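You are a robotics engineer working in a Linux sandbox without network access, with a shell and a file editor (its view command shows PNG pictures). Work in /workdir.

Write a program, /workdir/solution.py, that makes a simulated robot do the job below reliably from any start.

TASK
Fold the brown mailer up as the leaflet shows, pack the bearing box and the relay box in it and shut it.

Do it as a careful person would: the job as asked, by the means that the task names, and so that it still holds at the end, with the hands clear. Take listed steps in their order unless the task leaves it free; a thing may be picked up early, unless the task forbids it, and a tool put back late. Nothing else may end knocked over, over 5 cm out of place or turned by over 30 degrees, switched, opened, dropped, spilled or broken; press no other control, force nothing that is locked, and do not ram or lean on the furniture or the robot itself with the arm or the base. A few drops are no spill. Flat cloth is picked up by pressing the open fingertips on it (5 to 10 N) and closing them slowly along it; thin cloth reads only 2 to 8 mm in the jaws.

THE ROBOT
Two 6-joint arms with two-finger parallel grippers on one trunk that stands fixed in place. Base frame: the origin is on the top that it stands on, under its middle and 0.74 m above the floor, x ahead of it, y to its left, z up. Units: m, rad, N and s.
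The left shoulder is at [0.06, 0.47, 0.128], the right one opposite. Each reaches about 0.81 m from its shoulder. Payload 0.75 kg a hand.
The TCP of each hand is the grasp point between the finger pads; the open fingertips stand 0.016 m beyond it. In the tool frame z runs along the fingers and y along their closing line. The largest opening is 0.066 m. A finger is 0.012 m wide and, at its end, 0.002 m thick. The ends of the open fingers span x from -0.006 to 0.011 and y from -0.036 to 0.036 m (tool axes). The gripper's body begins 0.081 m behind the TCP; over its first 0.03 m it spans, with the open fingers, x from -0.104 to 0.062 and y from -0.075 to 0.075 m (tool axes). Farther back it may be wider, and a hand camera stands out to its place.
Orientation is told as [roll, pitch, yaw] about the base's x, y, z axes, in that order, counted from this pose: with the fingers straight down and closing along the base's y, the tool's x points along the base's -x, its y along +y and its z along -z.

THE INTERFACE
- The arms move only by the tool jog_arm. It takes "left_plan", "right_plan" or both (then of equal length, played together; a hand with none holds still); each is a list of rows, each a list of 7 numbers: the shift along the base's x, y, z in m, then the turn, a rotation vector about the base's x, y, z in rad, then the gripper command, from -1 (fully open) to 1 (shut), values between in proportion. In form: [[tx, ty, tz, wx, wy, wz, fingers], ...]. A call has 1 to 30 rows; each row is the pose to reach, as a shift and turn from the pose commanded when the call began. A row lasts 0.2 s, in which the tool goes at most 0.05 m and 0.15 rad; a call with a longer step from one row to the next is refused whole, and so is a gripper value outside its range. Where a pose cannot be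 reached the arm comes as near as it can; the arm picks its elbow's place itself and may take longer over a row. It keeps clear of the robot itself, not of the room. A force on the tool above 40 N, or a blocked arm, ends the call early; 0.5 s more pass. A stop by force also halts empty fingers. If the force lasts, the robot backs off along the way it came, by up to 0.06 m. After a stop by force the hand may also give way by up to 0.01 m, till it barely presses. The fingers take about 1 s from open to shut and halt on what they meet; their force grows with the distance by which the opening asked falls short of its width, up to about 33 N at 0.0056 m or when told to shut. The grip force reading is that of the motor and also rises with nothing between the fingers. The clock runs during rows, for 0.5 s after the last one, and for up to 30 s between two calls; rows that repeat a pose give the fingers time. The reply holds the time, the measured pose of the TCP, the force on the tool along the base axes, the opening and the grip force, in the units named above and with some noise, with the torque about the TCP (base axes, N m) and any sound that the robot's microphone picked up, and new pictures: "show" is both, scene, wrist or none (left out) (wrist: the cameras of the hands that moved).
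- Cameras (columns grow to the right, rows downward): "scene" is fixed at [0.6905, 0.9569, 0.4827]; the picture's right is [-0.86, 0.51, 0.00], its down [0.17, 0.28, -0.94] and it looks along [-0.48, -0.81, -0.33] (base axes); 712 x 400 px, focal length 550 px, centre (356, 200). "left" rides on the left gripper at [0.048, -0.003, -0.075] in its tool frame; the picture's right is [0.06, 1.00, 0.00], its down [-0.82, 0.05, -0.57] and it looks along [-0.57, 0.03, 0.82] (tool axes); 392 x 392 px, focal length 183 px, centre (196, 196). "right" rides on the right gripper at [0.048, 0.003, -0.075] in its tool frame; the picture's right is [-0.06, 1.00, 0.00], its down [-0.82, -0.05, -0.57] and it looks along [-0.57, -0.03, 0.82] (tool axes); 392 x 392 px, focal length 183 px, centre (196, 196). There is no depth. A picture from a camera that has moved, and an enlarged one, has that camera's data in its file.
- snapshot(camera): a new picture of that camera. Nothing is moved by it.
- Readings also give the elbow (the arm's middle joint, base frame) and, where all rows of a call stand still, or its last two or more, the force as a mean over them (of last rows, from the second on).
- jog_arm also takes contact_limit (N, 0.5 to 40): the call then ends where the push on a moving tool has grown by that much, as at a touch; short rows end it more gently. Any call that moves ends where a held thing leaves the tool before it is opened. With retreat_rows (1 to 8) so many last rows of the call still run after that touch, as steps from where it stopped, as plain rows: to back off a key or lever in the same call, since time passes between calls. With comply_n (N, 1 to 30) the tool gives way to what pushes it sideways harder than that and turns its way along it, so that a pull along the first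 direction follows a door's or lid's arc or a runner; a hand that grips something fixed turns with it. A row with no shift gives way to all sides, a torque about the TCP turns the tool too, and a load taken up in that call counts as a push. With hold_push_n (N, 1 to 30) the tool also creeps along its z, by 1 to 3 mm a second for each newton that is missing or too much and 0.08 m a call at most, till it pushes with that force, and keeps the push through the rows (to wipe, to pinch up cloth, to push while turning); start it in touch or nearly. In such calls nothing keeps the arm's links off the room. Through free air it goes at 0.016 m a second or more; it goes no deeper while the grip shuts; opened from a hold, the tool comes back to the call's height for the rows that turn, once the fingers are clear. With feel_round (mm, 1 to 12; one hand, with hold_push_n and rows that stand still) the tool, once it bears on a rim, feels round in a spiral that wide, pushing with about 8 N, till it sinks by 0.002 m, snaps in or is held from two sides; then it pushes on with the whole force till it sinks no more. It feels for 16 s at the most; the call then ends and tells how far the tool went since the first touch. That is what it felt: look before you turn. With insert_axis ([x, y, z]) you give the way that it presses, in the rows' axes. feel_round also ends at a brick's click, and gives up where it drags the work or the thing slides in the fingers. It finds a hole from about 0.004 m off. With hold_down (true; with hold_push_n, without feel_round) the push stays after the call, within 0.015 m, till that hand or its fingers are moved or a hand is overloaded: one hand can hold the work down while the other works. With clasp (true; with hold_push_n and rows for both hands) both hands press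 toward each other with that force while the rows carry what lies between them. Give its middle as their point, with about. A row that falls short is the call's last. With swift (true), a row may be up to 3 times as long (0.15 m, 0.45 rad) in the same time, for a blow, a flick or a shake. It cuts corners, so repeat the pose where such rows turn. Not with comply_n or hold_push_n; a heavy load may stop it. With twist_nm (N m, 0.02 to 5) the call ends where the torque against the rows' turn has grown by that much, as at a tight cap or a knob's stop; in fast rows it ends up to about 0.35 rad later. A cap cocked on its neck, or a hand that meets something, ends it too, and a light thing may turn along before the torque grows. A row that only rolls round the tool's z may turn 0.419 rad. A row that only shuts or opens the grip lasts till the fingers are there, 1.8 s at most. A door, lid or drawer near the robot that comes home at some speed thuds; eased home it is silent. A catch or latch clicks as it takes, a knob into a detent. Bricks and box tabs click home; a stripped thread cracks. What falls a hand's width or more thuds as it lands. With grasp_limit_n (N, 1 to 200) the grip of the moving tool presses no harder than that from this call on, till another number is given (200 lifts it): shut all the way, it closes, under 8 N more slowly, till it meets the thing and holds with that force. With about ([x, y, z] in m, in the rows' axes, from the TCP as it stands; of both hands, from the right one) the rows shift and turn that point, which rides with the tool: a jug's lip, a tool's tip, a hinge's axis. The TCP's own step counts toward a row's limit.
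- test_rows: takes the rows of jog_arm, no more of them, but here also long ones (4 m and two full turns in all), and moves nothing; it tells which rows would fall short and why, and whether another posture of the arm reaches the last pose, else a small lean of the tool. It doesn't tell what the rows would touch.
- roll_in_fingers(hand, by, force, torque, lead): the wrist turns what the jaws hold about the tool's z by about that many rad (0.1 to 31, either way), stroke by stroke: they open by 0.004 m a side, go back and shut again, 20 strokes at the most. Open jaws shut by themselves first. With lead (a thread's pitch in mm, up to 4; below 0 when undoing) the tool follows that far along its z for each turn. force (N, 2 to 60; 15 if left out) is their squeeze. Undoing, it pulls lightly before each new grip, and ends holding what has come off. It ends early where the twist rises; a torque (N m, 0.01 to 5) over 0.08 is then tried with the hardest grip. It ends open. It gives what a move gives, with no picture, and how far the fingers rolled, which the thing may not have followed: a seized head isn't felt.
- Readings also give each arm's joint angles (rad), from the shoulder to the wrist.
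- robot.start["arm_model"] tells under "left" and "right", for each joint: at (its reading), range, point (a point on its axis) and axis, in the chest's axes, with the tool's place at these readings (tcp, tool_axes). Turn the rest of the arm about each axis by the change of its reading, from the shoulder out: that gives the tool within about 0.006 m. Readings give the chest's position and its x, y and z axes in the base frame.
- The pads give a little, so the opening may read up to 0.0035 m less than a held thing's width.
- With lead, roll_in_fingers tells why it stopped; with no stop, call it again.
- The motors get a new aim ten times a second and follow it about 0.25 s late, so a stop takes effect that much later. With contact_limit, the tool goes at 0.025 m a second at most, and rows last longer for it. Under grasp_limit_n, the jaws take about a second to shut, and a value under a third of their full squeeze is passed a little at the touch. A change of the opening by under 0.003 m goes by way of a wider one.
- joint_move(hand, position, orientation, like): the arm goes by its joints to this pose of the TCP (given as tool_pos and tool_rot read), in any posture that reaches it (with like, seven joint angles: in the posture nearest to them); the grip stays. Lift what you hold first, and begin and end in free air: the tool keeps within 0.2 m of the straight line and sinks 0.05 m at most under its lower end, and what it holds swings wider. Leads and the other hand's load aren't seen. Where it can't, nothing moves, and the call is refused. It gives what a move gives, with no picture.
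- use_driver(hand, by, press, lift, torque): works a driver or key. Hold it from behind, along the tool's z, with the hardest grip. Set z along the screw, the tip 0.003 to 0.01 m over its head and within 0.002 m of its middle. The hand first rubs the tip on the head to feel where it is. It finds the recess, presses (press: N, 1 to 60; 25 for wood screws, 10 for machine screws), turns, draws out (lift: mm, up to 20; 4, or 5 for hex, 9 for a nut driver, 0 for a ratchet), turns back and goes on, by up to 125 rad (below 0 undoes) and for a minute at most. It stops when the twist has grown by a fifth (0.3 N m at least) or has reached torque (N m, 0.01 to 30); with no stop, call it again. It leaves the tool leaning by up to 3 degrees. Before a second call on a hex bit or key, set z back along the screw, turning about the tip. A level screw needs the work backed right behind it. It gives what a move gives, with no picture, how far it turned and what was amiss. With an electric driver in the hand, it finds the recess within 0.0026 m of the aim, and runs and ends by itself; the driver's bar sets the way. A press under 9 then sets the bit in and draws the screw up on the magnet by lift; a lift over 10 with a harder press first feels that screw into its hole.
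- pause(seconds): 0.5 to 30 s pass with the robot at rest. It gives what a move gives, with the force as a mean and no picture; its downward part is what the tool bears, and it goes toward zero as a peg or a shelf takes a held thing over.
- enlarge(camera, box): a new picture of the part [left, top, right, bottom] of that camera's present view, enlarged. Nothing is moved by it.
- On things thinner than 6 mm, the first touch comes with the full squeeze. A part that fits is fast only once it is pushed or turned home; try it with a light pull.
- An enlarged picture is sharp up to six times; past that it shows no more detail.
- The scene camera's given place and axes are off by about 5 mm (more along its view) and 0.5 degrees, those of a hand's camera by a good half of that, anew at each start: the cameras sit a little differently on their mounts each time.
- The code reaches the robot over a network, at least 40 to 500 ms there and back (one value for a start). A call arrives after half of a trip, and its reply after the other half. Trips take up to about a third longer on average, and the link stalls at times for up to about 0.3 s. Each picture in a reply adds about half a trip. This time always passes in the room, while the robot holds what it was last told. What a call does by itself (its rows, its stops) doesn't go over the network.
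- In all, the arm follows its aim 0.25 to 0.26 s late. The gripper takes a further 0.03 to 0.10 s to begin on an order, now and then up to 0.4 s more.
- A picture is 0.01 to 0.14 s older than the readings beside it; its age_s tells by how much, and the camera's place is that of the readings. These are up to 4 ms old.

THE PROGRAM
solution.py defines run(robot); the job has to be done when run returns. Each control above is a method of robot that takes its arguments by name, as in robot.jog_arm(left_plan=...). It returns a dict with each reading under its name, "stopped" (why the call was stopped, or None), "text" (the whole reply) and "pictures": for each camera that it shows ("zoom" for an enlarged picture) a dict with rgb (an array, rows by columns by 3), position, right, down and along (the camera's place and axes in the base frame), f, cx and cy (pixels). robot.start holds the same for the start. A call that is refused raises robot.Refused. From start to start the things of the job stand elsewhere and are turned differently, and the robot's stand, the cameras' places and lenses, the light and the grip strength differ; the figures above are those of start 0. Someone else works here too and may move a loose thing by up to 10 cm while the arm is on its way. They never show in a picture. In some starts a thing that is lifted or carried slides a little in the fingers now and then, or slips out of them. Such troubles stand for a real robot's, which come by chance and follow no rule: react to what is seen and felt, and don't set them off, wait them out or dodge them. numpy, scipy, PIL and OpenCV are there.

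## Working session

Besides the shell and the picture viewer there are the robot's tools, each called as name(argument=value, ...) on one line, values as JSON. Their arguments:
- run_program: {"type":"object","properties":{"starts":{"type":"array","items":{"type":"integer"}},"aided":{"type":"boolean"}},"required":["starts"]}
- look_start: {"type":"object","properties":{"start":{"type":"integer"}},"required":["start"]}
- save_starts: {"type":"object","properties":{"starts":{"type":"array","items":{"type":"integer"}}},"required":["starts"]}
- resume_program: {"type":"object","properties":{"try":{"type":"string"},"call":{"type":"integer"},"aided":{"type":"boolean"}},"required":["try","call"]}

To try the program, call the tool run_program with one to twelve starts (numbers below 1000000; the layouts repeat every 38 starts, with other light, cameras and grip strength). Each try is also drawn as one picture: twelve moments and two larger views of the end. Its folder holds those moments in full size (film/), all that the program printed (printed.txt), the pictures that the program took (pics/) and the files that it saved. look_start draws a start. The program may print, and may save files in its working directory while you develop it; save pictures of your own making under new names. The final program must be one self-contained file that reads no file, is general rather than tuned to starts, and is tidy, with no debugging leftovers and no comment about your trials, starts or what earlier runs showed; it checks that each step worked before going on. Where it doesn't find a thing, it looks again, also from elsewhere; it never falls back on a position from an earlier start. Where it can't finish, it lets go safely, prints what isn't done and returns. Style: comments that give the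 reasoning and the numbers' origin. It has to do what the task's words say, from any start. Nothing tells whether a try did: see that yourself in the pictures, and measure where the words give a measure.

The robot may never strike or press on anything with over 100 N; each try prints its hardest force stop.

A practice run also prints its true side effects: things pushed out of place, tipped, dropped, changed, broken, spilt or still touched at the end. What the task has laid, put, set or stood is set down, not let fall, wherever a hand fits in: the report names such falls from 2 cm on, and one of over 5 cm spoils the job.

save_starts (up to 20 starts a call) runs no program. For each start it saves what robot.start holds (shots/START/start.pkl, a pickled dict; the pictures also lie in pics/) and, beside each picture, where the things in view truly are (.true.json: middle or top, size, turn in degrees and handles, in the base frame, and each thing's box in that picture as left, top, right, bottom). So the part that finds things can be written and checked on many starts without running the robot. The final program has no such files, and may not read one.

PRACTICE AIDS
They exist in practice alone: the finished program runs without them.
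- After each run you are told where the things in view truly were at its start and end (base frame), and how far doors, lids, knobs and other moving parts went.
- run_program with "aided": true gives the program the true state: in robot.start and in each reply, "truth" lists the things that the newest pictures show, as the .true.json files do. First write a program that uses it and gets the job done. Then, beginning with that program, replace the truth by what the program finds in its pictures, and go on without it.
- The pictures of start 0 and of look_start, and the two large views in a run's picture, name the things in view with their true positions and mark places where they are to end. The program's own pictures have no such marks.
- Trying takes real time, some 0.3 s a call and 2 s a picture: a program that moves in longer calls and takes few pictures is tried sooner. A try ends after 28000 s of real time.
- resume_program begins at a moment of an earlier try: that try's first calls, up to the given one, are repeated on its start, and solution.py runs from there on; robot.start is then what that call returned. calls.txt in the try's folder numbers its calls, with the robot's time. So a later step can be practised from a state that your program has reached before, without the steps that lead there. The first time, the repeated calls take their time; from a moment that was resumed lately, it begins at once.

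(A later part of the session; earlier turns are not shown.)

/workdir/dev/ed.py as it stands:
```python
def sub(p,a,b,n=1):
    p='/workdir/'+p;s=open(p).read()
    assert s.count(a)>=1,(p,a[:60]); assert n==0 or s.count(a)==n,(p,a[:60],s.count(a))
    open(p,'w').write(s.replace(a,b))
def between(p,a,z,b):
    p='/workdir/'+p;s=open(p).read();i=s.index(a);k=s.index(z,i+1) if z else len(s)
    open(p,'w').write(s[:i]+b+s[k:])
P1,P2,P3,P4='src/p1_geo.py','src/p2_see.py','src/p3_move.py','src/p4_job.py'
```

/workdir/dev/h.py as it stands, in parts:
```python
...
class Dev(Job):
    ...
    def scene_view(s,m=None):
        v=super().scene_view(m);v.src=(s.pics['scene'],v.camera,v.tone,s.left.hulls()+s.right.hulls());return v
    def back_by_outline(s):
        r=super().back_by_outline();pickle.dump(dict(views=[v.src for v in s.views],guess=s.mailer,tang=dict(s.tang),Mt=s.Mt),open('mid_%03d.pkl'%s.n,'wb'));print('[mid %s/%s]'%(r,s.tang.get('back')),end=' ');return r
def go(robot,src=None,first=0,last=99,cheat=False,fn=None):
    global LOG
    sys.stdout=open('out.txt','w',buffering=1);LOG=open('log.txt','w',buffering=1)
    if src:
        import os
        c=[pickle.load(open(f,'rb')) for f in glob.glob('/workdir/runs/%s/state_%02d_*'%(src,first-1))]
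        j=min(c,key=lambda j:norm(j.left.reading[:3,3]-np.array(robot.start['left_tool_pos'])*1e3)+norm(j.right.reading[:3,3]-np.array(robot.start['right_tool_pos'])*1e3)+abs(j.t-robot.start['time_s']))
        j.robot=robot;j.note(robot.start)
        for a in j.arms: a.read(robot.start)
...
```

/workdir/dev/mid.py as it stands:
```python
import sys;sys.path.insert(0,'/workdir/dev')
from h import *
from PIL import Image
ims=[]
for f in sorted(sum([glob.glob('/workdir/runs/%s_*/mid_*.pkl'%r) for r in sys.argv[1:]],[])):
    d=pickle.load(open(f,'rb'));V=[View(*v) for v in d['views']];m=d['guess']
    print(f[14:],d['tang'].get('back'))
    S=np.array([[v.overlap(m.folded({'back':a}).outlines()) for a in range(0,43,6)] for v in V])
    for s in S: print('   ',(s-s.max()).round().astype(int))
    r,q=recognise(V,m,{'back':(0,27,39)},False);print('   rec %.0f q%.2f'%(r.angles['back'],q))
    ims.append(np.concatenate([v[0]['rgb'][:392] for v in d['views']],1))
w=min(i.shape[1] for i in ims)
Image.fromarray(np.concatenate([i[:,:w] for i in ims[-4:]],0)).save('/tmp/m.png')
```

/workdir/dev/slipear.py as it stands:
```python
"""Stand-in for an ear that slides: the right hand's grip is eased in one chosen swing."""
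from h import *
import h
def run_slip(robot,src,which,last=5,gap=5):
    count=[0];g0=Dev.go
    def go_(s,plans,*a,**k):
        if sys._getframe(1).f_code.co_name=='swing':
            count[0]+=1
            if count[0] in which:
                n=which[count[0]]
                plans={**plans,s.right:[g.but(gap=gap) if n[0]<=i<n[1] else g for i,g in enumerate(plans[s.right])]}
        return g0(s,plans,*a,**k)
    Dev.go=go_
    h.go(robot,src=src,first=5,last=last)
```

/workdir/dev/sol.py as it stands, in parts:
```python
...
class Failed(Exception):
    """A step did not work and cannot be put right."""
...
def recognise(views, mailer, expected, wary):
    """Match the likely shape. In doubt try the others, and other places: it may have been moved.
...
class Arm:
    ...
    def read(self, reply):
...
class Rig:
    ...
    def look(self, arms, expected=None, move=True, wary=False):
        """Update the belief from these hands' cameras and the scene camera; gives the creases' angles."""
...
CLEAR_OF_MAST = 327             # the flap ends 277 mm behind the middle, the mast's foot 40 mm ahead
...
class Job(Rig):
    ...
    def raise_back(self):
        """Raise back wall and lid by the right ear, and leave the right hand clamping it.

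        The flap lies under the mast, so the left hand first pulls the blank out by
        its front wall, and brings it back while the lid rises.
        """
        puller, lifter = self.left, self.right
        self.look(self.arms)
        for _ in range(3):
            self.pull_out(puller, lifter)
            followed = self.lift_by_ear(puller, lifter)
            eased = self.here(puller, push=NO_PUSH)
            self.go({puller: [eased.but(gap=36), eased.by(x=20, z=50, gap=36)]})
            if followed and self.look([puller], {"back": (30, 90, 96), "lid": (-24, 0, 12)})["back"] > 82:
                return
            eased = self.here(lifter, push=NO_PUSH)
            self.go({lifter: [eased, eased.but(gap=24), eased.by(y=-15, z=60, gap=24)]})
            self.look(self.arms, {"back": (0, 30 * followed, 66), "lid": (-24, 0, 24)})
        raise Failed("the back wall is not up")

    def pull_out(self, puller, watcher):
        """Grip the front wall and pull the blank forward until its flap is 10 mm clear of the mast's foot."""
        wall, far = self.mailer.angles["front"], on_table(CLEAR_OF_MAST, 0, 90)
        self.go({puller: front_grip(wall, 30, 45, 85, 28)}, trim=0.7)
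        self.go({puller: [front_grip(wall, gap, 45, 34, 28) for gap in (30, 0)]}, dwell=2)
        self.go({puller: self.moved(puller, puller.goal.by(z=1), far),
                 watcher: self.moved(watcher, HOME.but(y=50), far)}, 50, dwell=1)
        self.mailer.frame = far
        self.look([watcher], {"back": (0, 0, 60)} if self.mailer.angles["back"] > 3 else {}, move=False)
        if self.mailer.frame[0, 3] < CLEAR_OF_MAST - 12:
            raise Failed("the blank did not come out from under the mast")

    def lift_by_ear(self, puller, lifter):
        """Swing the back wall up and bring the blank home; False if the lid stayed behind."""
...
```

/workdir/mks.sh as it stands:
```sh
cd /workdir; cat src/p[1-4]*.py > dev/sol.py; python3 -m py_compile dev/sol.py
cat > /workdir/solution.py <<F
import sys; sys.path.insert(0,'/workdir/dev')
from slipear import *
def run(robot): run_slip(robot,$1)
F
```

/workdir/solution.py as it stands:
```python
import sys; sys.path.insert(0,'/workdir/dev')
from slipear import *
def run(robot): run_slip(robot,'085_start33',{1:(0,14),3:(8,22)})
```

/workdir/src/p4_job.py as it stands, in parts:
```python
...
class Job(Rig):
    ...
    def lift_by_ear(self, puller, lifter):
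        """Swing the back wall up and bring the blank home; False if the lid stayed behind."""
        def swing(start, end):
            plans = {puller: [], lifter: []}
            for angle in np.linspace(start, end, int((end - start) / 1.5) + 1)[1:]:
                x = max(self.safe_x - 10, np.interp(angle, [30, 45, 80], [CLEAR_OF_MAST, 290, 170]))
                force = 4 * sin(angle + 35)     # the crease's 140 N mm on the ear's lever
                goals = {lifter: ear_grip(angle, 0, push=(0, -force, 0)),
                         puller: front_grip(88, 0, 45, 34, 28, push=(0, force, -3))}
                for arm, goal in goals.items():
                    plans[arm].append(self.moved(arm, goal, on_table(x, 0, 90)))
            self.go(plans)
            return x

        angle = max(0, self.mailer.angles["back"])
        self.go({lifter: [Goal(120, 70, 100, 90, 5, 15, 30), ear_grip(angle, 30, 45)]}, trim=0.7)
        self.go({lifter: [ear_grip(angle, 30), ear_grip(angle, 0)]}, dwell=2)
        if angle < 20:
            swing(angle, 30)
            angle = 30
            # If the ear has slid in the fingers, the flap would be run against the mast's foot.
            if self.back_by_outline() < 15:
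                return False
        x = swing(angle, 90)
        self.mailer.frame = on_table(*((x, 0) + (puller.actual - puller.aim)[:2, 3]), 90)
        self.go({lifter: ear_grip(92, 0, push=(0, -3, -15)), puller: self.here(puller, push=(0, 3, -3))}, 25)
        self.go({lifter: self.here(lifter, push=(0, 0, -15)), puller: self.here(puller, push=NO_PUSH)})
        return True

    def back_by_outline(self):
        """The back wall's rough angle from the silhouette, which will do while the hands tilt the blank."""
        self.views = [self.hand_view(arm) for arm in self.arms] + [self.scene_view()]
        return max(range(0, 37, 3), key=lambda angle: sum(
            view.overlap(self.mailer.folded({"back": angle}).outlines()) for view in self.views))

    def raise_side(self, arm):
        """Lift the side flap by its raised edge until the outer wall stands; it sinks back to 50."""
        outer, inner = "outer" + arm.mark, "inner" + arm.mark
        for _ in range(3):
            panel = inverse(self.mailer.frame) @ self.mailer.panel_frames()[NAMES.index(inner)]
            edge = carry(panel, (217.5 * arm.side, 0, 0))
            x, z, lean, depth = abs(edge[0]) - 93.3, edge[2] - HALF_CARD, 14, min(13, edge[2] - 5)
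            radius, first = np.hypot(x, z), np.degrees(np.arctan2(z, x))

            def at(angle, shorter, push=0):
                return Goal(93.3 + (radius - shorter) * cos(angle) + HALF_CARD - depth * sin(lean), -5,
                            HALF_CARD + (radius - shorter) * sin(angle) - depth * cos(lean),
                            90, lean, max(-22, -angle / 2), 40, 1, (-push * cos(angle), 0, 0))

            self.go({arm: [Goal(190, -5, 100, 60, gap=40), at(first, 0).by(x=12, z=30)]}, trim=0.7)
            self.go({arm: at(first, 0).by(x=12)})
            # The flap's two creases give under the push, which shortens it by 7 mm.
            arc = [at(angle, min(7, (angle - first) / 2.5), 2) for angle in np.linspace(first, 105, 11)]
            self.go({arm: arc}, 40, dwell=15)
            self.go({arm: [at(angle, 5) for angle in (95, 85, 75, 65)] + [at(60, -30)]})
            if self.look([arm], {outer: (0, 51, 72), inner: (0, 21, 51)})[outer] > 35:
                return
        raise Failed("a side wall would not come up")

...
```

```bash
cd /workdir; R=runs/$(ls runs | tail -1); cat $R/out.txt; cut -c1-200 $R/log.txt; python3 dev/mid.py 086 087
```

```text
[mid 15/6.8] [mid 21/16.8] ok5@253 DONE t=503
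== 5 raise the back wall
186 look:826/stand_back:821 +[164   5 133] e[-1  0  3] F[ 3  2 -4] w66 -[156  12 128] e[ 1  0 -2] F[-10  -6  -2] w64 | 
look 189 q0.57 0s M(228 -4 91)  err(-0.2 -0.1 0.5) 
190 raise_back:1309/pull_out:1323 +[ 45 -55  87] e[ 0 -1  0] F[9 6 1] w30 | 
191 raise_back:1309/pull_out:1324 +[ 44 -52  35] e[-1  2 -1] F[4 2 3] w2 | 
192 raise_back:1309/pull_out:1325 +[  46 -154   39] e[0 0 2] F[9 9 1] w2 -[156 -45 132] e[-1  0  2] F[ 3  3 -2] w64 |  dM(2 -102 -1) t1
look 194 q0.58 0s M(327 1 90)  err(1.2 2.7 0.3) 
195 raise_back:1310/lift_by_ear:1347 -[ 90 113  68] e[0 0 2] F[11  0  0] w30 |  dM(0 -1 0) t1
196 raise_back:1310/lift_by_ear:1348 -[92 88 26] e[ 2 -2 -2] F[5 0 4] w2 | bear-=90 dM(-1 1 0) t1
197 lift_by_ear:1350/swing:1343 +[ 40 -43  34] e[-4 12 -1] F[7 4 1] w2 -[93 62 44] e[  2 -11   2] F[7 6 1] w2 | back=7 dM(-2 13 -1) t3
201 lift_by_ear:1355/swing:1343 +[49 64 34] e[ 5 -8 -1] F[-10 -16   0] w2 -[ 91 157  42] e[1 2 5] F[11  9 -2] w2 | front=92 back=11 dM(4 102 4) t3
202 lift_by_ear:1355/swing:1343 +[50 65 34] e[ 5 -6 -1] F[-3 -8  0] w2 -[ 90 154  39] e[ 0 -1  2] F[12 11  2] w2 | back=20 dM(0 1 -0) t1
203 raise_back:1310/lift_by_ear:1357 +[ 46 -55  35] e[1 1 0] F[-9 -9  1] w2 -[93 24 33] e[ 3 -2 -4] F[13  9 18] w2 | front=90 back=33 bear-=91
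204 raise_back:1310/lift_by_ear:1358 +[ 47 -56  35] e[ 1 -1  0] F[-10  -5  -2] w2 -[94 20 31] e[ 1 -4 -2] F[-2 -4 22] w2 | front=89 back=40 bear-=89
205 raise_back:1312 +[ 68 -56  82] e[ 1  0 -2] F[-2  0 -7] w36 | 
206 look:826/stand_back:821 +[155 -14 127] e[ 0 -1 -3] F[-10  -7  -1] w66 | 
look 208 q0.57 0s M(212 4 93) back=41 lid=12 err(-0.1 1.4 0.5) bear-:93/88 lid:12/1
209 raise_back:1316 -[91 15 88] e[ 0 -1 -2] F[-1 -1 -7] w24 | back=22 dM(1 -17 -1) t0
210 look:826/stand_back:821 +[157 -17 129] e[ 1  0 -1] F[-1 -2 -5] w66 -[164   2 127] e[ 0  0 -3] F[-10  -7   1] w66 | 
look 213 q0.59 12s M(231 5 93) back=22 lid=13 err(0.3 -0.1 0.7) lid:13/1
214 raise_back:1309/pull_out:1323 +[ 44 -55  89] e[-1  0  2] F[8 5 0] w30 | 
215 raise_back:1309/pull_out:1324 +[ 46 -53  34] e[ 1  2 -2] F[1 0 4] w2 | 
216 raise_back:1309/pull_out:1325 +[  33 -153   38] e[0 0 2] F[ 9 10  0] w2 -[167 -39 131] e[ 0 -1  1] F[ 6  8 -2] w66 | front=87 back=18 dM(-9 -100 -2) t2
look 218 q0.54 0s M(328 -0 90) back=15 err(0.9 2.8 0.4) lid:13/1
219 raise_back:1310/lift_by_ear:1347 -[90 94 81] e[0 0 2] F[10  3 -1] w30 | lid=11 dM(-1 0 0) t2
220 raise_back:1310/lift_by_ear:1348 -[91 81 34] e[ 1 -1 -1] F[1 1 4] w2 |  dM(0 -1 0) t2
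221 lift_by_ear:1350/swing:1343 +[ 38 -40  34] e[-6 14 -2] F[2 2 4] w2 -[92 60 44] e[  3 -14   2] F[10  6 -1] w6 | bear-=91 dM(-5 18 -1) t0
225 lift_by_ear:1355/swing:1343 +[47 78 33] e[ 1  6 -3] F[-8 -9  0] w2 -[ 90 158  44] e[2 1 6] F[12  9  0] w2 | front=91 back=36 bear-=90 dM(4 116 2) t3
226 lift_by_ear:1355/swing:1343 +[47 78 33] e[ 1  6 -3] F[-5 -9  2] w2 -[ 89 154  39] e[ 0 -3  1] F[11 10  3] w2 | back=44 dM(1 -0 -0) t3
227 raise_back:1310/lift_by_ear:1357 +[ 46 -55  33] e[1 1 0] F[-10 -10   2] w2 -[91 17 31] e[  1 -10  -5] F[-3 -3 13] w2 | front=89 back=50
228 raise_back:1310/lift_by_ear:1358 +[ 46 -55  33] e[0 0 0] F[-6 -4 -2] w2 -[91 14 29] e[ 0 -3 -2] F[ 9  7 15] w2 | back=54
229 raise_back:1312 +[ 67 -54  80] e[ 1  1 -3] F[-1 -1 -7] w36 | 
230 look:826/stand_back:821 +[160 -26 127] e[ 1  0 -3] F[-9 -6  0] w66 | 
look 232 q0.56 0s M(196 -1 91) back=55 lid=11 err(-0.5 1.6 0.1) 
233 raise_back:1316 -[89  3 87] e[ 0  0 -2] F[-2 -2 -6] w24 | back=29 dM(1 -12 -1) t0
234 look:826/stand_back:821 +[160 -27 131] e[0 0 1] F[-2 -1 -6] w66 -[160 -20 128] e[ 0  0 -2] F[-8 -7  1] w66 | 
look 237 q0.63 13s M(209 1 90) back=29 lid=12 err(-0.3 0.5 0.2) 
238 raise_back:1309/pull_out:1323 +[ 44 -56  88] e[-1  0  2] F[9 5 0] w30 | 
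239 raise_back:1309/pull_out:1324 +[ 44 -54  35] e[-1  1 -1] F[-1 -2  7] w2 |  dM(-1 -2 0) t0
240 raise_back:1309/pull_out:1325 +[  44 -172   38] e[0 0 2] F[10 10  1] w2 -[160 -67 131] e[0 0 1] F[ 7  6 -2] w66 | back=26 dM(0 -118 0) t1
look 242 q0.53 0s M(327 1 90) back=24 err(0.7 2.8 0.0) 
243 raise_back:1310/lift_by_ear:1347 -[90 81 86] e[ 0 -1  1] F[ 9  4 -2] w30 |  dM(0 0 0) t2
244 raise_back:1310/lift_by_ear:1348 -[91 76 40] e[ 1 -1  0] F[1 0 4] w2 |  dM(0 0 0) t2
245 lift_by_ear:1355/swing:1343 +[52 55 34] e[  7 -17  -1] F[ -5 -13   1] w2 -[ 91 156  47] e[1 1 9] F[-8 -2  2] w2 | front=91 back=50 bear-=87 dM(4 105 4) t0
246 lift_by_ear:1355/swing:1343 +[52 63 35] e[ 7 -9 -1] F[ -2 -10   1] w2 -[ 90 156  47] e[-1  1  9] F[15 10 14] w2 | back=61 dM(1 8 -0) t0
247 raise_back:1310/lift_by_ear:1357 +[ 46 -55  35] e[1 1 0] F[-10 -10   1] w2 -[94 13 34] e[  4 -14  -3] F[13  6 19] w2 | back=93
248 raise_back:1310/lift_by_ear:1358 +[ 47 -56  35] e[ 1 -1  0] F[-11  -7  -1] w2 -[94 13 33] e[0 0 0] F[14  9 20] w2 | front=88 dM(2 1 -0) t0
249 raise_back:1312 +[ 68 -56  81] e[ 0  0 -3] F[-1 -1 -9] w36 | 
250 look:826/stand_back:821 +[154 -10 126] e[ 1  1 -4] F[-8 -6 -1] w66 | 
look 252 q0.50 0s M(215 7 94) back=93 lid=18 err(1.2 1.4 0.0) lid:18/10
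253 wait:700 | 
086_start33/mid_200.pkl 14.0
    [-11  -1   0   0   0   0  -5  -4]
    [-282 -263 -230 -188 -104    0 -127 -446]
    [-673 -478 -342 -155    0  -40 -110 -122]
   rec 18 q0.40
087_start33/mid_200.pkl 6.8
    [-16  -6   0   0   0  -1  -1  -2]
    [   0   -8  -16  -31  -62  -94 -162 -272]
    [-377 -195    0  -21 -106 -194 -224 -234]
   rec 8 q0.55
087_start33/mid_224.pkl 16.8
    [ -4   0   0  -1  -9 -12 -14 -14]
    [   0  -22  -38  -50  -72 -125 -215 -408]
    [-558 -399 -169    0  -50 -104 -143 -198]
   rec 16 q0.53
```

View /tmp/m.png

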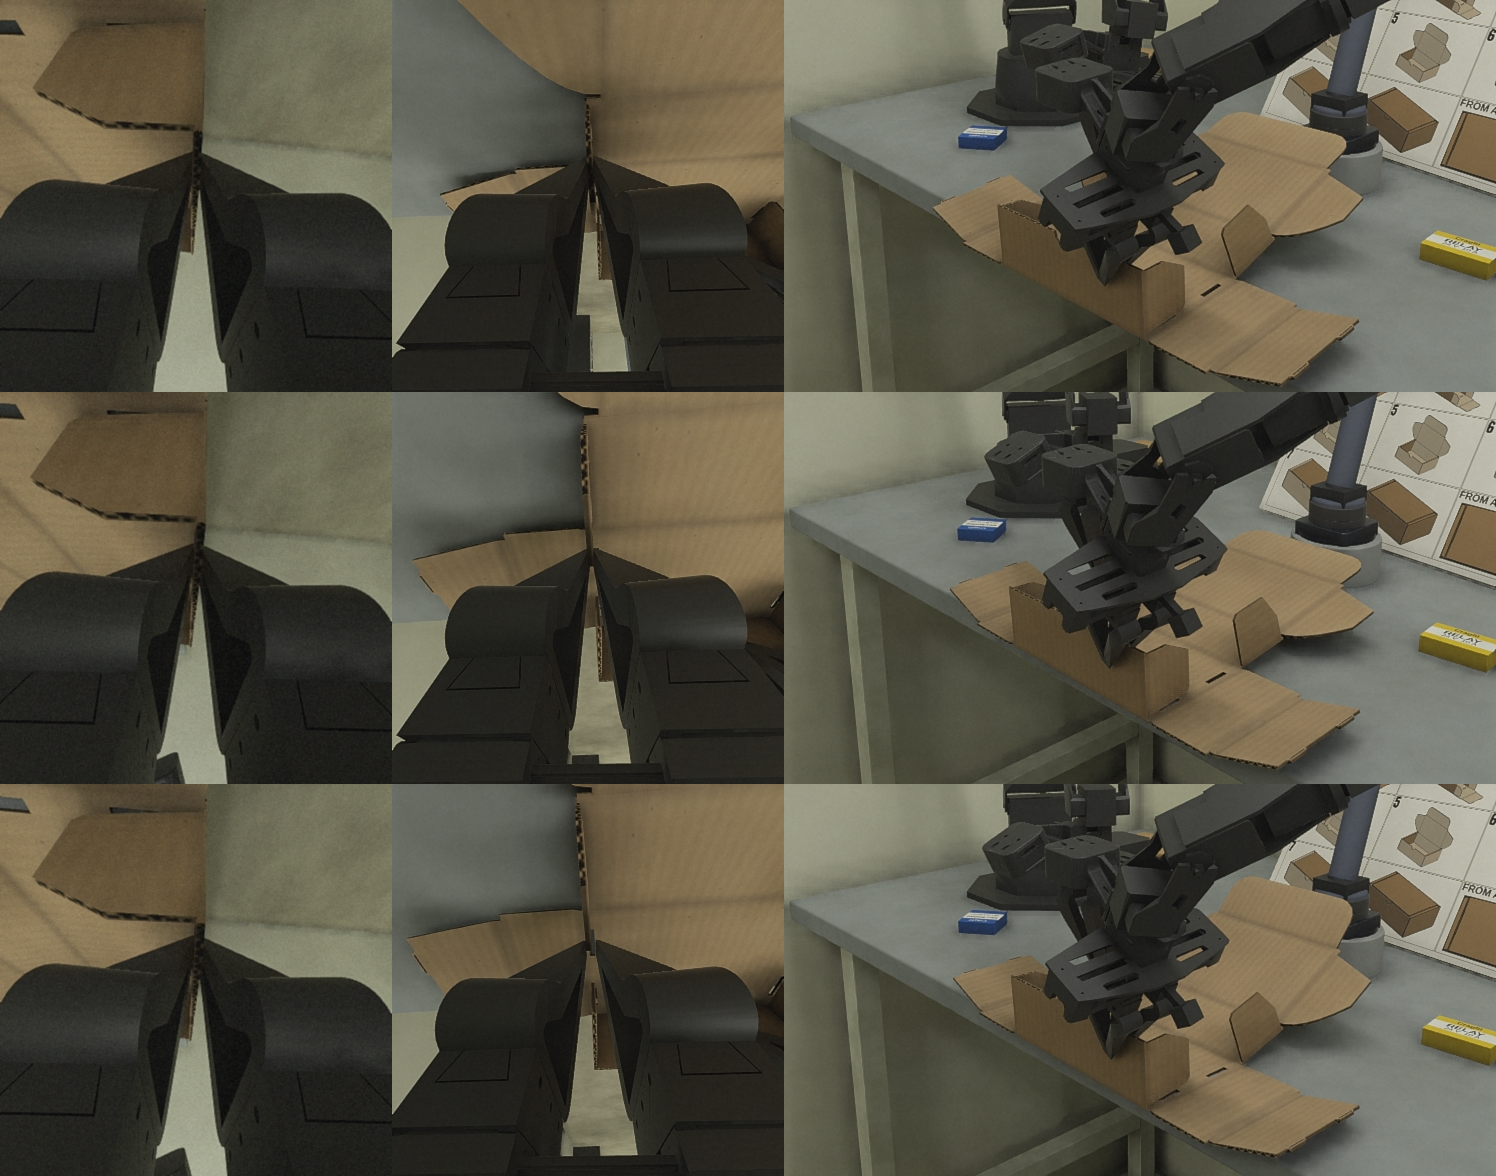

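```bash
cd /workdir && cat > /tmp/e.py <<'E'
import sys; sys.path.insert(0,'/workdir/dev')
from ed import *
between(P4,'''    def back_by_outline(self):''','''    def raise_side(self, arm):''','')
sub(P4,'''            if self.back_by_outline() < 15:
''','''            seen, agreement = recognise([self.scene_view()], self.mailer, {"back": (0, 27, 39)}, False)
            if agreement > 0.38 and seen.angles["back"] < 13:
''')
between('dev/h.py','    def back_by_outline(s):','def go(robot,src','')
sub('dev/mid.py','recognise(V,m','recognise(V[-1:],m')
E
python3 /tmp/e.py; sh mks.sh "'085_start33',{1:(0,14)},99"; python3 dev/mid.py 086 087 | grep rec
```

```text
   rec 17 q0.41
   rec 8 q0.57
   rec 16 q0.54
```

resume_program(try="085_start33", call=185, aided=true)

```text
start 33: the program ran to its end; ended at 899 s after 277 calls; force stops 0; side effects: none; picture: runs/088_start33/film.png
truly, at the start (base frame, m): brown mailer middle [0.223, -0.076, 0.002], turned 105.0 degrees; bearing box middle [0.219, -0.383, 0.008], turned -54.0 degrees; brown mailer inside top [0.219, -0.077, 0.003], turned 105.0 degrees; relay box middle [0.092, 0.198, 0.009], turned 95.0 degrees; brown mailer right front ear middle [0.273, 0.055, 0.002], turned to -0.0 degrees (shut 90.0, open 0.0); brown mailer front wall middle [0.303, -0.054, 0.002], turned to 0.0 degrees (shut 90.0, open 0.0); brown mailer right outer wall middle [0.191, 0.043, 0.002], turned to -0.0 degrees (shut 90.0, open 0.0); brown mailer right wall top middle [0.183, 0.075, 0.002], turned to 0.0 degrees (shut 90.0, open 0.0); brown mailer right inner wall middle [0.174, 0.106, 0.002], turned to 0.0 degrees (shut 90.0, open 0.0); brown mailer left front ear middle [0.332, -0.164, 0.002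], turned to -0.0 degrees (shut 90.0, open 0.0); brown mailer left inner wall middle [0.272, -0.257, 0.002], turned to 0.0 degrees (shut 90.0, open 0.0); brown mailer right back ear middle [0.114, 0.013, 0.002], turned to 0.0 degrees (shut 90.0, open 0.0); brown mailer back wall middle [0.142, -0.097, 0.002], turned to -0.0 degrees (shut 90.0, open 0.0); brown mailer left wall top middle [0.263, -0.226, 0.002], turned to 0.0 degrees (shut 90.0, open 0.0); brown mailer left outer wall middle [0.255, -0.194, 0.002], turned to -0.0 degrees (shut 90.0, open 0.0); brown mailer left back ear middle [0.173, -0.207, 0.002], turned to 0.0 degrees (shut 90.0, open 0.0)
truly, at the end (base frame, m): brown mailer middle [0.214, -0.006, 0.002], turned 86.0 degrees; brown mailer left wall top middle [0.208, -0.096, 0.061], turned to 88.5 degrees (shut 90.0, open 0.0); brown mailer right wall top middle [0.22, 0.084, 0.061], turned to 88.7 degrees (shut 90.0, open 0.0); brown mailer left outer wall middle [0.207, -0.099, 0.031], turned to 89.5 degrees (shut 90.0, open 0.0); brown mailer left lid wing middle [0.206, -0.086, 0.037], turned to 94.5 degrees (shut 90.0, open 0.0); brown mailer left inner wall middle [0.208, -0.092, 0.032], turned to 90.8 degrees (shut 90.0, open 0.0); brown mailer right outer wall middle [0.221, 0.088, 0.031], turned to 89.5 degrees (shut 90.0, open 0.0); brown mailer right lid wing middle [0.217, 0.075, 0.037], turned to 94.2 degrees (shut 90.0, open 0.0); brown mailer right inner wall middle [0.22, 0.081, 0.032], turned to 90.6 degrees (shut 90.0, open 0.0); brown mailer lid middle [0.212, -0.006, 0.059], turned to 92.7 degrees (shut 90.0, open 0.0); brown mailer tuck flap middle [0.264, -0.009, 0.031], turned to 86.7 degrees (shut 90.0, open 0.0); brown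 mailer front wall middle [0.267, -0.009, 0.031], turned to 91.2 degrees (shut 90.0, open 0.0); brown mailer back wall middle [0.16, -0.002, 0.031], turned to 89.4 degrees (shut 90.0, open 0.0)
truly, parts that move: brown mailer right front ear turns from 90 (shut) to 0 (open) degrees: -0 at the start, -0 to 94.7 on the way, 89.5 at the end; brown mailer front wall turns from 90 (shut) to 0 (open) degrees: 0 at the start, 0 to 92 on the way, 91.2 at the end; brown mailer right outer wall turns from 90 (shut) to 0 (open) degrees: -0 at the start, -0 to 90.6 on the way, 89.5 at the end; brown mailer right wall top turns from 90 (shut) to 0 (open) degrees: 0 at the start, 0 to 98.2 on the way, 88.7 at the end; brown mailer right inner wall turns from 90 (shut) to 0 (open) degrees: 0 at the start, 0 to 109.9 on the way, 90.6 at the end; brown mailer left front ear turns from 90 (shut) to 0 (open) degrees: -0 at the start, -0 to 96.6 on the way, 89.5 at the end; brown mailer left inner wall turns from 90 (shut) to 0 (open) degrees: 0 at the start, 0 to 110.9 on the way, 90.8 at the end; brown mailer right back ear turns from 90 (shut) to 0 (open) degrees: 0 at the start, 0 to 94.8 on the way, 89.5 at the end
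```

```bash
cd /workdir; R=runs/$(ls runs | tail -1); cat $R/out.txt; sed '/== 6/q' $R/log.txt | cut -c1-200 | tail -n +9
```

```text
ok5@222 ok6@260 ok7@301 ok8@316 ok9@363 ok10@414 ok11@423 ok12@434 ok13@445 ok14@459 DONE t=899
196 raise_back:1310/lift_by_ear:1348 -[92 88 26] e[ 2 -2 -1] F[2 0 3] w2 | bear-=89 dM(0 0 0) t1
197 lift_by_ear:1350/swing:1343 +[ 39 -42  34] e[-5 11 -1] F[1 1 3] w2 -[94 63 44] e[  2 -11   2] F[11  7  0] w2 | front=92 back=7 dM(-3 12 0) t4
look 198 q0.41 6s M(334 -3 90) back=10 err(0.4 -14.7 -0.2) bear-:94/90
199 raise_back:1312 +[ 59 -42  80] e[ 0  0 -5] F[-2 -3 -6] w36 | front=89 dM(-1 -3 -1) t5
200 raise_back:1316 -[ 96  45 102] e[ 1 -1 -3] F[-3 -2 -6] w24 | back=0
201 look:826/stand_back:821 +[159 110 127] e[ 0  0 -3] F[-9 -6  0] w66 -[162 108 128] e[ 0 -1 -2] F[-10  -5   2] w66 | 
look 204 q0.61 1s M(322 -3 90) back=0 lid=0 err(0.9 0.1 0.6) 
205 raise_back:1309/pull_out:1323 +[ 46 -54  90] e[1 0 4] F[ 9  9 -1] w30 | 
206 raise_back:1309/pull_out:1324 +[ 44 -54  35] e[-1  0 -1] F[4 3 4] w2 |  dM(0 -2 -0) t0
207 raise_back:1309/pull_out:1325 +[ 47 -59  36] e[-1  0  0] F[7 7 0] w2 -[157  44 131] e[0 0 1] F[ 6  7 -3] w66 |  dM(3 -6 1) t0
look 209 q0.59 0s M(329 -1 90)  err(0.2 1.3 0.1) 
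210 raise_back:1310/lift_by_ear:1347 -[ 90 113  68] e[0 0 1] F[10  0  0] w30 | 
211 raise_back:1310/lift_by_ear:1348 -[91 88 27] e[ 1 -2 -1] F[-1  1  4] w2 |  dM(-1 0 0) t1
212 lift_by_ear:1350/swing:1343 +[ 47 -53  33] e[ 1  0 -2] F[-1 -7  3] w2 -[89 70 45] e[ 0 -3  3] F[12 10  3] w2 | front=92 back=26 dM(3 -1 1) t4
look 213 q0.56 5s M(348 -2 91) back=28 err(-3.0 -17.1 -0.1) 
214 lift_by_ear:1356/swing:1343 +[52 64 34] e[  6 -10  -2] F[ -4 -14   2] w2 -[ 89 163  45] e[0 7 7] F[13 10  2] w2 | back=52 bear-=88 dM(5 114 2) t0
215 lift_by_ear:1356/swing:1343 +[52 64 34] e[  6 -10  -2] F[ -4 -12   4] w2 -[ 89 158  45] e[0 1 7] F[14 12 12] w2 | back=60
216 raise_back:1310/lift_by_ear:1358 +[ 46 -55  34] e[1 0 0] F[ 5  0 10] w2 -[94 14 31] e[  4 -13  -5] F[12  6 14] w2 | front=90 back=92
217 raise_back:1310/lift_by_ear:1359 +[ 46 -57  34] e[ 1 -2  0] F[ 1 -1  3] w2 -[94 14 31] e[0 0 0] F[14 10 20] w2 | front=88
218 raise_back:1312 +[ 66 -57  80] e[-1  0 -3] F[-4 -2 -6] w36 | 
219 look:826/stand_back:821 +[154 -11 126] e[ 0 -1 -4] F[-10  -6   0] w66 | 
look 221 q0.56 0s M(216 5 94) back=92 lid=0 err(0.7 0.9 0.6) 
222 wait:700 | 
== 6 roll the left side wall
```

```bash
cd /workdir && cat > /tmp/e.py <<'E'
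import sys; sys.path.insert(0,'/workdir/dev')
from ed import *
sub(P4,'''            self.pull_out(puller, lifter)
            followed = self.lift_by_ear(puller, lifter)
''','''            swung = self.pull_out(puller, lifter) and self.lift_by_ear(puller, lifter)
''')
sub(P4,'if followed and self.look','if swung and self.look')
sub(P4,'''            self.look(self.arms, {"back": (0, 30 * followed, 66), "lid": (-24, 0, 24)})
''','''            self.look(self.arms, {"back": (0, 27 if swung else 0, 66), "lid": (-24, 0, 24)})
''')
sub(P4,'''"""Grip the front wall and pull the blank forward until its flap is 10 mm clear of the mast's foot."""''',
'''"""Pull the blank forward by its front wall; True if the flap is then clear of the mast."""''')
sub(P4,'''        if self.mailer.frame[0, 3] < CLEAR_OF_MAST - 12:
            raise Failed("the blank did not come out from under the mast")
''','''        return self.mailer.frame[0, 3] > CLEAR_OF_MAST - 12
''')
sub(P4,'''        self.look([watcher], {"back"''','''        # A lid that has leant on the mast sinks as it leaves it.
        self.look([watcher], {"back"''')
sub(P4,'seen.angles["back"] < 13','seen.angles["back"] < 17')
E
python3 /tmp/e.py; cat src/p[1-4]*.py > solution.py; cp solution.py dev/sol.py; cp solution.py dev/sol_089.py; python3 -m py_compile solution.py; awk 'length>110' solution.py; sed -n '/def raise_back/,/def raise_side/p' solution.py
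python3 - <<'E'
import symtable,builtins,sys
sys.path.insert(0,'/workdir/dev');import sol
def walk(t):
    for s in t.get_symbols():
        if s.is_global() and s.is_referenced() and not hasattr(sol,s.get_name()) and not hasattr(builtins,s.get_name()): print('undefined',s.get_name())
    for c in t.get_children(): walk(c)
walk(symtable.symtable(open('/workdir/solution.py').read(),'s','exec'))
E
```

```text
    def raise_back(self):
        """Raise back wall and lid by the right ear, and leave the right hand clamping it.

        The flap lies under the mast, so the left hand first pulls the blank out by
        its front wall, and brings it back while the lid rises.
        """
        puller, lifter = self.left, self.right
        self.look(self.arms)
        for _ in range(3):
            swung = self.pull_out(puller, lifter) and self.lift_by_ear(puller, lifter)
            eased = self.here(puller, push=NO_PUSH)
            self.go({puller: [eased.but(gap=36), eased.by(x=20, z=50, gap=36)]})
            if swung and self.look([puller], {"back": (30, 90, 96), "lid": (-24, 0, 12)})["back"] > 82:
                return
            eased = self.here(lifter, push=NO_PUSH)
            self.go({lifter: [eased, eased.but(gap=24), eased.by(y=-15, z=60, gap=24)]})
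            self.look(self.arms, {"back": (0, 27 if swung else 0, 66), "lid": (-24, 0, 24)})
        raise Failed("the back wall is not up")

    def pull_out(self, puller, watcher):
        """Pull the blank forward by its front wall; True if the flap is then clear of the mast."""
        wall, far = self.mailer.angles["front"], on_table(CLEAR_OF_MAST, 0, 90)
        self.go({puller: front_grip(wall, 30, 45, 85, 28)}, trim=0.7)
        self.go({puller: [front_grip(wall, gap, 45, 34, 28) for gap in (30, 0)]}, dwell=2)
        self.go({puller: self.moved(puller, puller.goal.by(z=1), far),
                 watcher: self.moved(watcher, HOME.but(y=50), far)}, 50, dwell=1)
        self.mailer.frame = far
        # A lid that has leant on the mast sinks as it leaves it.
        self.look([watcher], {"back": (0, 0, 60)} if self.mailer.angles["back"] > 3 else {}, move=False)
        return self.mailer.frame[0, 3] > CLEAR_OF_MAST - 12

    def lift_by_ear(self, puller, lifter):
        """Swing the back wall up and bring the blank home; False if the lid stayed behind."""
        def swing(start, end):
            plans = {puller: [], lifter: []}
            for angle in np.linspace(start, end, int((end - start) / 1.5) + 1)[1:]:
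                x = max(self.safe_x - 10, np.interp(angle, [30, 45, 80], [CLEAR_OF_MAST, 290, 170]))
                force = 4 * sin(angle + 35)     # the crease's 140 N mm on the ear's lever
                goals = {lifter: ear_grip(angle, 0, push=(0, -force, 0)),
                         puller: front_grip(88, 0, 45, 34, 28, push=(0, force, -3))}
                for arm, goal in goals.items():
                    plans[arm].append(self.moved(arm, goal, on_table(x, 0, 90)))
            self.go(plans)
            return x

        angle = max(0, self.mailer.angles["back"])
        self.go({lifter: [Goal(120, 70, 100, 90, 5, 15, 30), ear_grip(angle, 30, 45)]}, trim=0.7)
        self.go({lifter: [ear_grip(angle, 30), ear_grip(angle, 0)]}, dwell=2)
        if angle < 20:
            swing(angle, 30)
            angle = 30
            # If the ear has slid in the fingers, the flap would be run against the mast's foot.
            seen, agreement = recognise([self.scene_view()], self.mailer, {"back": (0, 27, 39)}, False)
            if agreement > 0.38 and seen.angles["back"] < 17:
                return False
        x = swing(angle, 90)
        self.mailer.frame = on_table(*((x, 0) + (puller.actual - puller.aim)[:2, 3]), 90)
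        self.go({lifter: ear_grip(92, 0, push=(0, -3, -15)), puller: self.here(puller, push=(0, 3, -3))}, 25)
        self.go({lifter: self.here(lifter, push=(0, 0, -15)), puller: self.here(puller, push=NO_PUSH)})
        return True

    def raise_side(self, arm):
undefined p
undefined name
```

```bash
cd /workdir && grep -n "^[A-Z_]* = .* for \(p\|name\)\b\|^ .*for \(p\|name\) in NAMES\]" solution.py | cut -c1-140; ls runs | sed 's/.*start//' | sort -nu | tr '\n' ' '
```

```text
144:PARENT = np.array([NAMES.index(p.parent or "floor") for p in PANELS.values()])
151:RIDES = np.array([[rides_on(name, root) for name in NAMES] for root in NAMES])
208:        return np.array([frames[name] for name in NAMES])
308:    bend = np.array([mailer.angles[name] for name in NAMES])[crease] * np.sign(facing)
0 1 2 3 4 5 7 8 9 12 14 15 17 18 20 21 22 23 24 25 26 27 28 29 30 31 32 33 34 35 36 37 39 40 42 44 45 46 48 49 50 51 52 53 54 55 71 75 76 77 78 80 81 82 83 84 85 86 87 88 89 90 91 92 93 94 95 
```

run_program(starts=[3800,3803,3806,3809,3812,3815,3818,3821,3824,3827,3830,3833])

```text
start 3800: the program ran to its end; ended at 855 s after 436 calls; force stops 0; side effects: none; picture: runs/089_start3800/film.png
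truly, at the start (base frame, m): brown mailer middle [0.187, 0.027, 0.002], turned 105.0 degrees; bearing box middle [0.061, -0.309, 0.008], turned -131.0 degrees; brown mailer inside top [0.183, 0.026, 0.003], turned 105.0 degrees; relay box middle [0.102, 0.284, 0.009], turned -1.0 degrees; brown mailer left front ear middle [0.295, -0.062, 0.002], turned to -0.0 degrees (shut 90.0, open 0.0); brown mailer left inner wall middle [0.236, -0.155, 0.002], turned to 0.0 degrees (shut 90.0, open 0.0); brown mailer left wall top middle [0.227, -0.124, 0.002], turned to 0.0 degrees (shut 90.0, open 0.0); brown mailer left outer wall middle [0.219, -0.092, 0.002], turned to -0.0 degrees (shut 90.0, open 0.0); brown mailer front wall middle [0.267, 0.048, 0.002], turned to 0.0 degrees (shut 90.0, open 0.0); brown mailer right front ear middle [0.236, 0.158, 0.002], turned to -0.0 degrees (shut 90.0, open 0.0); brown mailer left back ear middle [0.137, -0.104, 0.002], turned to 0.0 degrees (shut 90.0, open 0.0); brown mailer right outer wall middle [0.155, 0.146, 0.002], turned to -0.0 degrees (shut 90.0, open 0.0); brown mailer right wall top middle [0.146, 0.177, 0.002], turned to 0.0 degrees (shut 90.0, open 0.0); brown mailer right inner wall middle [0.138, 0.209, 0.002], turned to 0.0 degrees (shut 90.0, open 0.0); brown mailer back wall middle [0.106, 0.005, 0.002], turned to -0.0 degrees (shut 90.0, open 0.0); brown mailer left lid wing middle [0.053, -0.116, 0.002], turned to 0.0 degrees (shut 90.0, open 0.0)
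truly, at the end (base frame, m): brown mailer left wall top middle [0.202, -0.094, 0.06], turned to 92.4 degrees (shut 90.0, open 0.0); brown mailer right wall top middle [0.216, 0.086, 0.06], turned to 91.9 degrees (shut 90.0, open 0.0); brown mailer left outer wall middle [0.202, -0.097, 0.031], turned to 89.5 degrees (shut 90.0, open 0.0); brown mailer left lid wing middle [0.2, -0.084, 0.037], turned to 94.4 degrees (shut 90.0, open 0.0); brown mailer right outer wall middle [0.217, 0.089, 0.031], turned to 89.5 degrees (shut 90.0, open 0.0); brown mailer left inner wall middle [0.203, -0.09, 0.031], turned to 86.9 degrees (shut 90.0, open 0.0); brown mailer right lid wing middle [0.213, 0.076, 0.037], turned to 94.8 degrees (shut 90.0, open 0.0); brown mailer right inner wall middle [0.216, 0.082, 0.031], turned to 87.4 degrees (shut 90.0, open 0.0); brown mailer lid middle [0.207, -0.004, 0.059], turned to 92.8 degrees (shut 90.0, open 0.0); brown mailer front wall middle [0.263, -0.008, 0.031], turned to 91.2 degrees (shut 90.0, open 0.0); brown mailer back wall middle [0.155, 0.0, 0.031], turned to 89.3 degrees (shut 90.0, open 0.0)
truly, parts that move: brown mailer left front ear turns from 90 (shut) to 0 (open) degrees: -0 at the start, -33.3 to 159.3 on the way, 89.5 at the end; brown mailer left inner wall turns from 90 (shut) to 0 (open) degrees: 0 at the start, 0 to 109.1 on the way, 86.9 at the end; brown mailer left wall top turns from 90 (shut) to 0 (open) degrees: 0 at the start, 0 to 94.7 on the way, 92.4 at the end; brown mailer left outer wall turns from 90 (shut) to 0 (open) degrees: -0 at the start, -0.2 to 90.6 on the way, 89.5 at the end; brown mailer front wall turns from 90 (shut) to 0 (open) degrees: 0 at the start, 0 to 149.7 on the way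, 91.2 at the end; brown mailer right front ear turns from 90 (shut) to 0 (open) degrees: -0 at the start, -33.3 to 157.7 on the way, 89.5 at the end; brown mailer left back ear turns from 90 (shut) to 0 (open) degrees: 0 at the start, 0 to 170.4 on the way, 89.5 at the end; brown mailer right outer wall turns from 90 (shut) to 0 (open) degrees: -0 at the start, -0.2 to 90.6 on the way, 89.5 at the end
The mailer is folded, packed and shut.

start 3803: the program ran to its end; ended at 833 s after 431 calls; force stops 0; side effects: none; picture: runs/089_start3803/film.png
truly, at the start (base frame, m): brown mailer middle [0.159, 0.022, 0.002], turned 65.0 degrees; bearing box middle [0.108, -0.353, 0.008], turned 156.0 degrees; brown mailer inside top [0.156, 0.024, 0.003], turned 65.0 degrees; relay box middle [0.088, 0.279, 0.009], turned -35.0 degrees; brown mailer right front ear middle [0.282, 0.091, 0.002], turned to -0.0 degrees (shut 90.0, open 0.0); brown mailer left front ear middle [0.186, -0.115, 0.002], turned to -0.0 degrees (shut 90.0, open 0.0); brown mailer front wall middle [0.235, -0.013, 0.002], turned to 0.0 degrees (shut 90.0, open 0.0); brown mailer right wall top middle [0.225, 0.164, 0.002], turned to 0.0 degrees (shut 90.0, open 0.0); brown mailer right inner wall middle [0.239, 0.193, 0.002], turned to 0.0 degrees (shut 90.0, open 0.0); brown mailer right outer wall middle [0.211, 0.134, 0.002], turned to -0.0 degrees (shut 90.0, open 0.0); brown mailer left outer wall middle [0.107, -0.089, 0.002], turned to -0.0 degrees (shut 90.0, open 0.0); brown mailer left wall top middle [0.094, -0.119, 0.002], turned to 0.0 degrees (shut 90.0, open 0.0); brown mailer left inner wall middle [0.08, -0.148, 0.002], turned to 0.0 degrees (shut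 90.0, open 0.0); brown mailer right back ear middle [0.133, 0.16, 0.002], turned to 0.0 degrees (shut 90.0, open 0.0); brown mailer left back ear middle [0.037, -0.046, 0.002], turned to 0.0 degrees (shut 90.0, open 0.0); brown mailer back wall middle [0.084, 0.058, 0.002], turned to -0.0 degrees (shut 90.0, open 0.0)
truly, at the end (base frame, m): brown mailer middle [0.206, -0.004, 0.002], turned 89.0 degrees; brown mailer left wall top middle [0.204, -0.095, 0.061], turned to 87.4 degrees (shut 90.0, open 0.0); brown mailer right wall top middle [0.207, 0.086, 0.06], turned to 91.5 degrees (shut 90.0, open 0.0); brown mailer left outer wall middle [0.204, -0.098, 0.031], turned to 89.5 degrees (shut 90.0, open 0.0); brown mailer left lid wing middle [0.202, -0.085, 0.037], turned to 94.5 degrees (shut 90.0, open 0.0); brown mailer left inner wall middle [0.204, -0.091, 0.032], turned to 91.9 degrees (shut 90.0, open 0.0); brown mailer right outer wall middle [0.207, 0.089, 0.031], turned to 89.5 degrees (shut 90.0, open 0.0); brown mailer right lid wing middle [0.204, 0.076, 0.037], turned to 94.5 degrees (shut 90.0, open 0.0); brown mailer right inner wall middle [0.207, 0.082, 0.031], turned to 87.8 degrees (shut 90.0, open 0.0); brown mailer right front ear middle [0.237, 0.085, 0.029], turned to 89.5 degrees (shut 90.0, open 0.0); brown mailer lid middle [0.203, -0.004, 0.059], turned to 92.8 degrees (shut 90.0, open 0.0); brown mailer tuck flap middle [0.256, -0.005, 0.031], turned to 86.6 degrees (shut 90.0, open 0.0); brown mailer front wall middle [0.259, -0.005, 0.031], turned to 91.2 degrees (shut 90.0, open 0.0); brown mailer back wall middle [0.151, -0.004, 0.031], turned to 89.3 degrees (shut 90.0, open 0.0)
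truly, parts that move: brown mailer right front ear turns from 90 (shut) to 0 (open) degrees: -0 at the start, -35.9 to 156.4 on the way, 89.5 at the end; brown mailer left front ear turns from 90 (shut) to 0 (open) degrees: -0 at the start, -35.9 to 157.4 on the way, 89.5 at the end; brown mailer front wall turns from 90 (shut) to 0 (open) degrees: 0 at the start, 0 to 150.3 on the way, 91.2 at the end; brown mailer right wall top turns from 90 (shut) to 0 (open) degrees: 0 at the start, 0 to 97.9 on the way, 91.5 at the end; brown mailer right inner wall turns from 90 (shut) to 0 (open) degrees: 0 at the start, 0 to 108.5 on the way, 87.8 at the end; brown mailer right outer wall turns from 90 (shut) to 0 (open) degrees: -0 at the start, -0.2 to 90.5 on the way, 89.5 at the end; brown mailer left outer wall turns from 90 (shut) to 0 (open) degrees: -0 at the start, -0.2 to 90.6 on the way, 89.5 at the end; brown mailer left wall top turns from 90 (shut) to 0 (open) degrees: 0 at the start, 0 to 95.2 on the way, 87.4 at the end
The mailer is folded, packed and shut.

start 3806: the program ran to its end; ended at 833 s after 452 calls; force stops 0; side effects: none; picture: runs/089_start3806/film.png
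truly, at the start (base frame, m): brown mailer middle [0.221, 0.021, 0.002], turned 107.0 degrees; bearing box middle [0.142, -0.189, 0.008], turned -39.0 degrees; brown mailer inside top [0.217, 0.019, 0.003], turned 107.0 degrees; relay box middle [0.015, 0.255, 0.009], turned -161.0 degrees; brown mailer left front ear middle [0.332, -0.064, 0.002], turned to -0.0 degrees (shut 90.0, open 0.0); brown mailer left wall top middle [0.266, -0.128, 0.002], turned to 0.0 degrees (shut 90.0, open 0.0); brown mailer left inner wall middle [0.275, -0.159, 0.002], turned to 0.0 degrees (shut 90.0, open 0.0); brown mailer left outer wall middle [0.256, -0.097, 0.002], turned to -0.0 degrees (shut 90.0, open 0.0); brown mailer left back ear middle [0.175, -0.112, 0.002], turned to 0.0 degrees (shut 90.0, open 0.0); brown mailer front wall middle [0.3, 0.045, 0.002], turned to 0.0 degrees (shut 90.0, open 0.0); brown mailer right front ear middle [0.266, 0.153, 0.002], turned to -0.0 degrees (shut 90.0, open 0.0); brown mailer back wall middle [0.141, -0.004, 0.002], turned to -0.0 degrees (shut 90.0, open 0.0); brown mailer left lid wing middle [0.092, -0.127, 0.002], turned to 0.0 degrees (shut 90.0, open 0.0); brown mailer right inner wall middle [0.166, 0.201, 0.002], turned to 0.0 degrees (shut 90.0, open 0.0); brown mailer right wall top middle [0.175, 0.17, 0.002], turned to 0.0 degrees (shut 90.0, open 0.0); brown mailer right outer wall middle [0.185, 0.138, 0.002], turned to -0.0 degrees (shut 90.0, open 0.0)
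truly, at the end (base frame, m): brown mailer middle [0.212, -0.001, 0.002], turned 84.0 degrees; brown mailer left wall top middle [0.203, -0.09, 0.06], turned to 93.6 degrees (shut 90.0, open 0.0); brown mailer right wall top middle [0.222, 0.089, 0.061], turned to 89.9 degrees (shut 90.0, open 0.0); brown mailer left outer wall middle [0.203, -0.094, 0.031], turned to 89.5 degrees (shut 90.0, open 0.0); brown mailer right outer wall middle [0.222, 0.092, 0.031], turned to 89.5 degrees (shut 90.0, open 0.0); brown mailer left lid wing middle [0.201, -0.08, 0.037], turned to 94.4 degrees (shut 90.0, open 0.0); brown mailer left inner wall middle [0.203, -0.087, 0.031], turned to 85.7 degrees (shut 90.0, open 0.0); brown mailer right lid wing middle [0.218, 0.079, 0.037], turned to 94.9 degrees (shut 90.0, open 0.0); brown mailer right inner wall middle [0.221, 0.085, 0.032], turned to 89.4 degrees (shut 90.0, open 0.0); brown mailer lid middle [0.21, -0.001, 0.059], turned to 92.9 degrees (shut 90.0, open 0.0); brown mailer tuck flap middle [0.262, -0.006, 0.03], turned to 86.5 degrees (shut 90.0, open 0.0); brown mailer front wall middle [0.265, -0.006, 0.031], turned to 91.2 degrees (shut 90.0, open 0.0); brown mailer back wall middle [0.158, 0.005, 0.031], turned to 89.3 degrees (shut 90.0, open 0.0); leaflet middle [-0.176, 0.094, 0.133], turned 95.0 degrees
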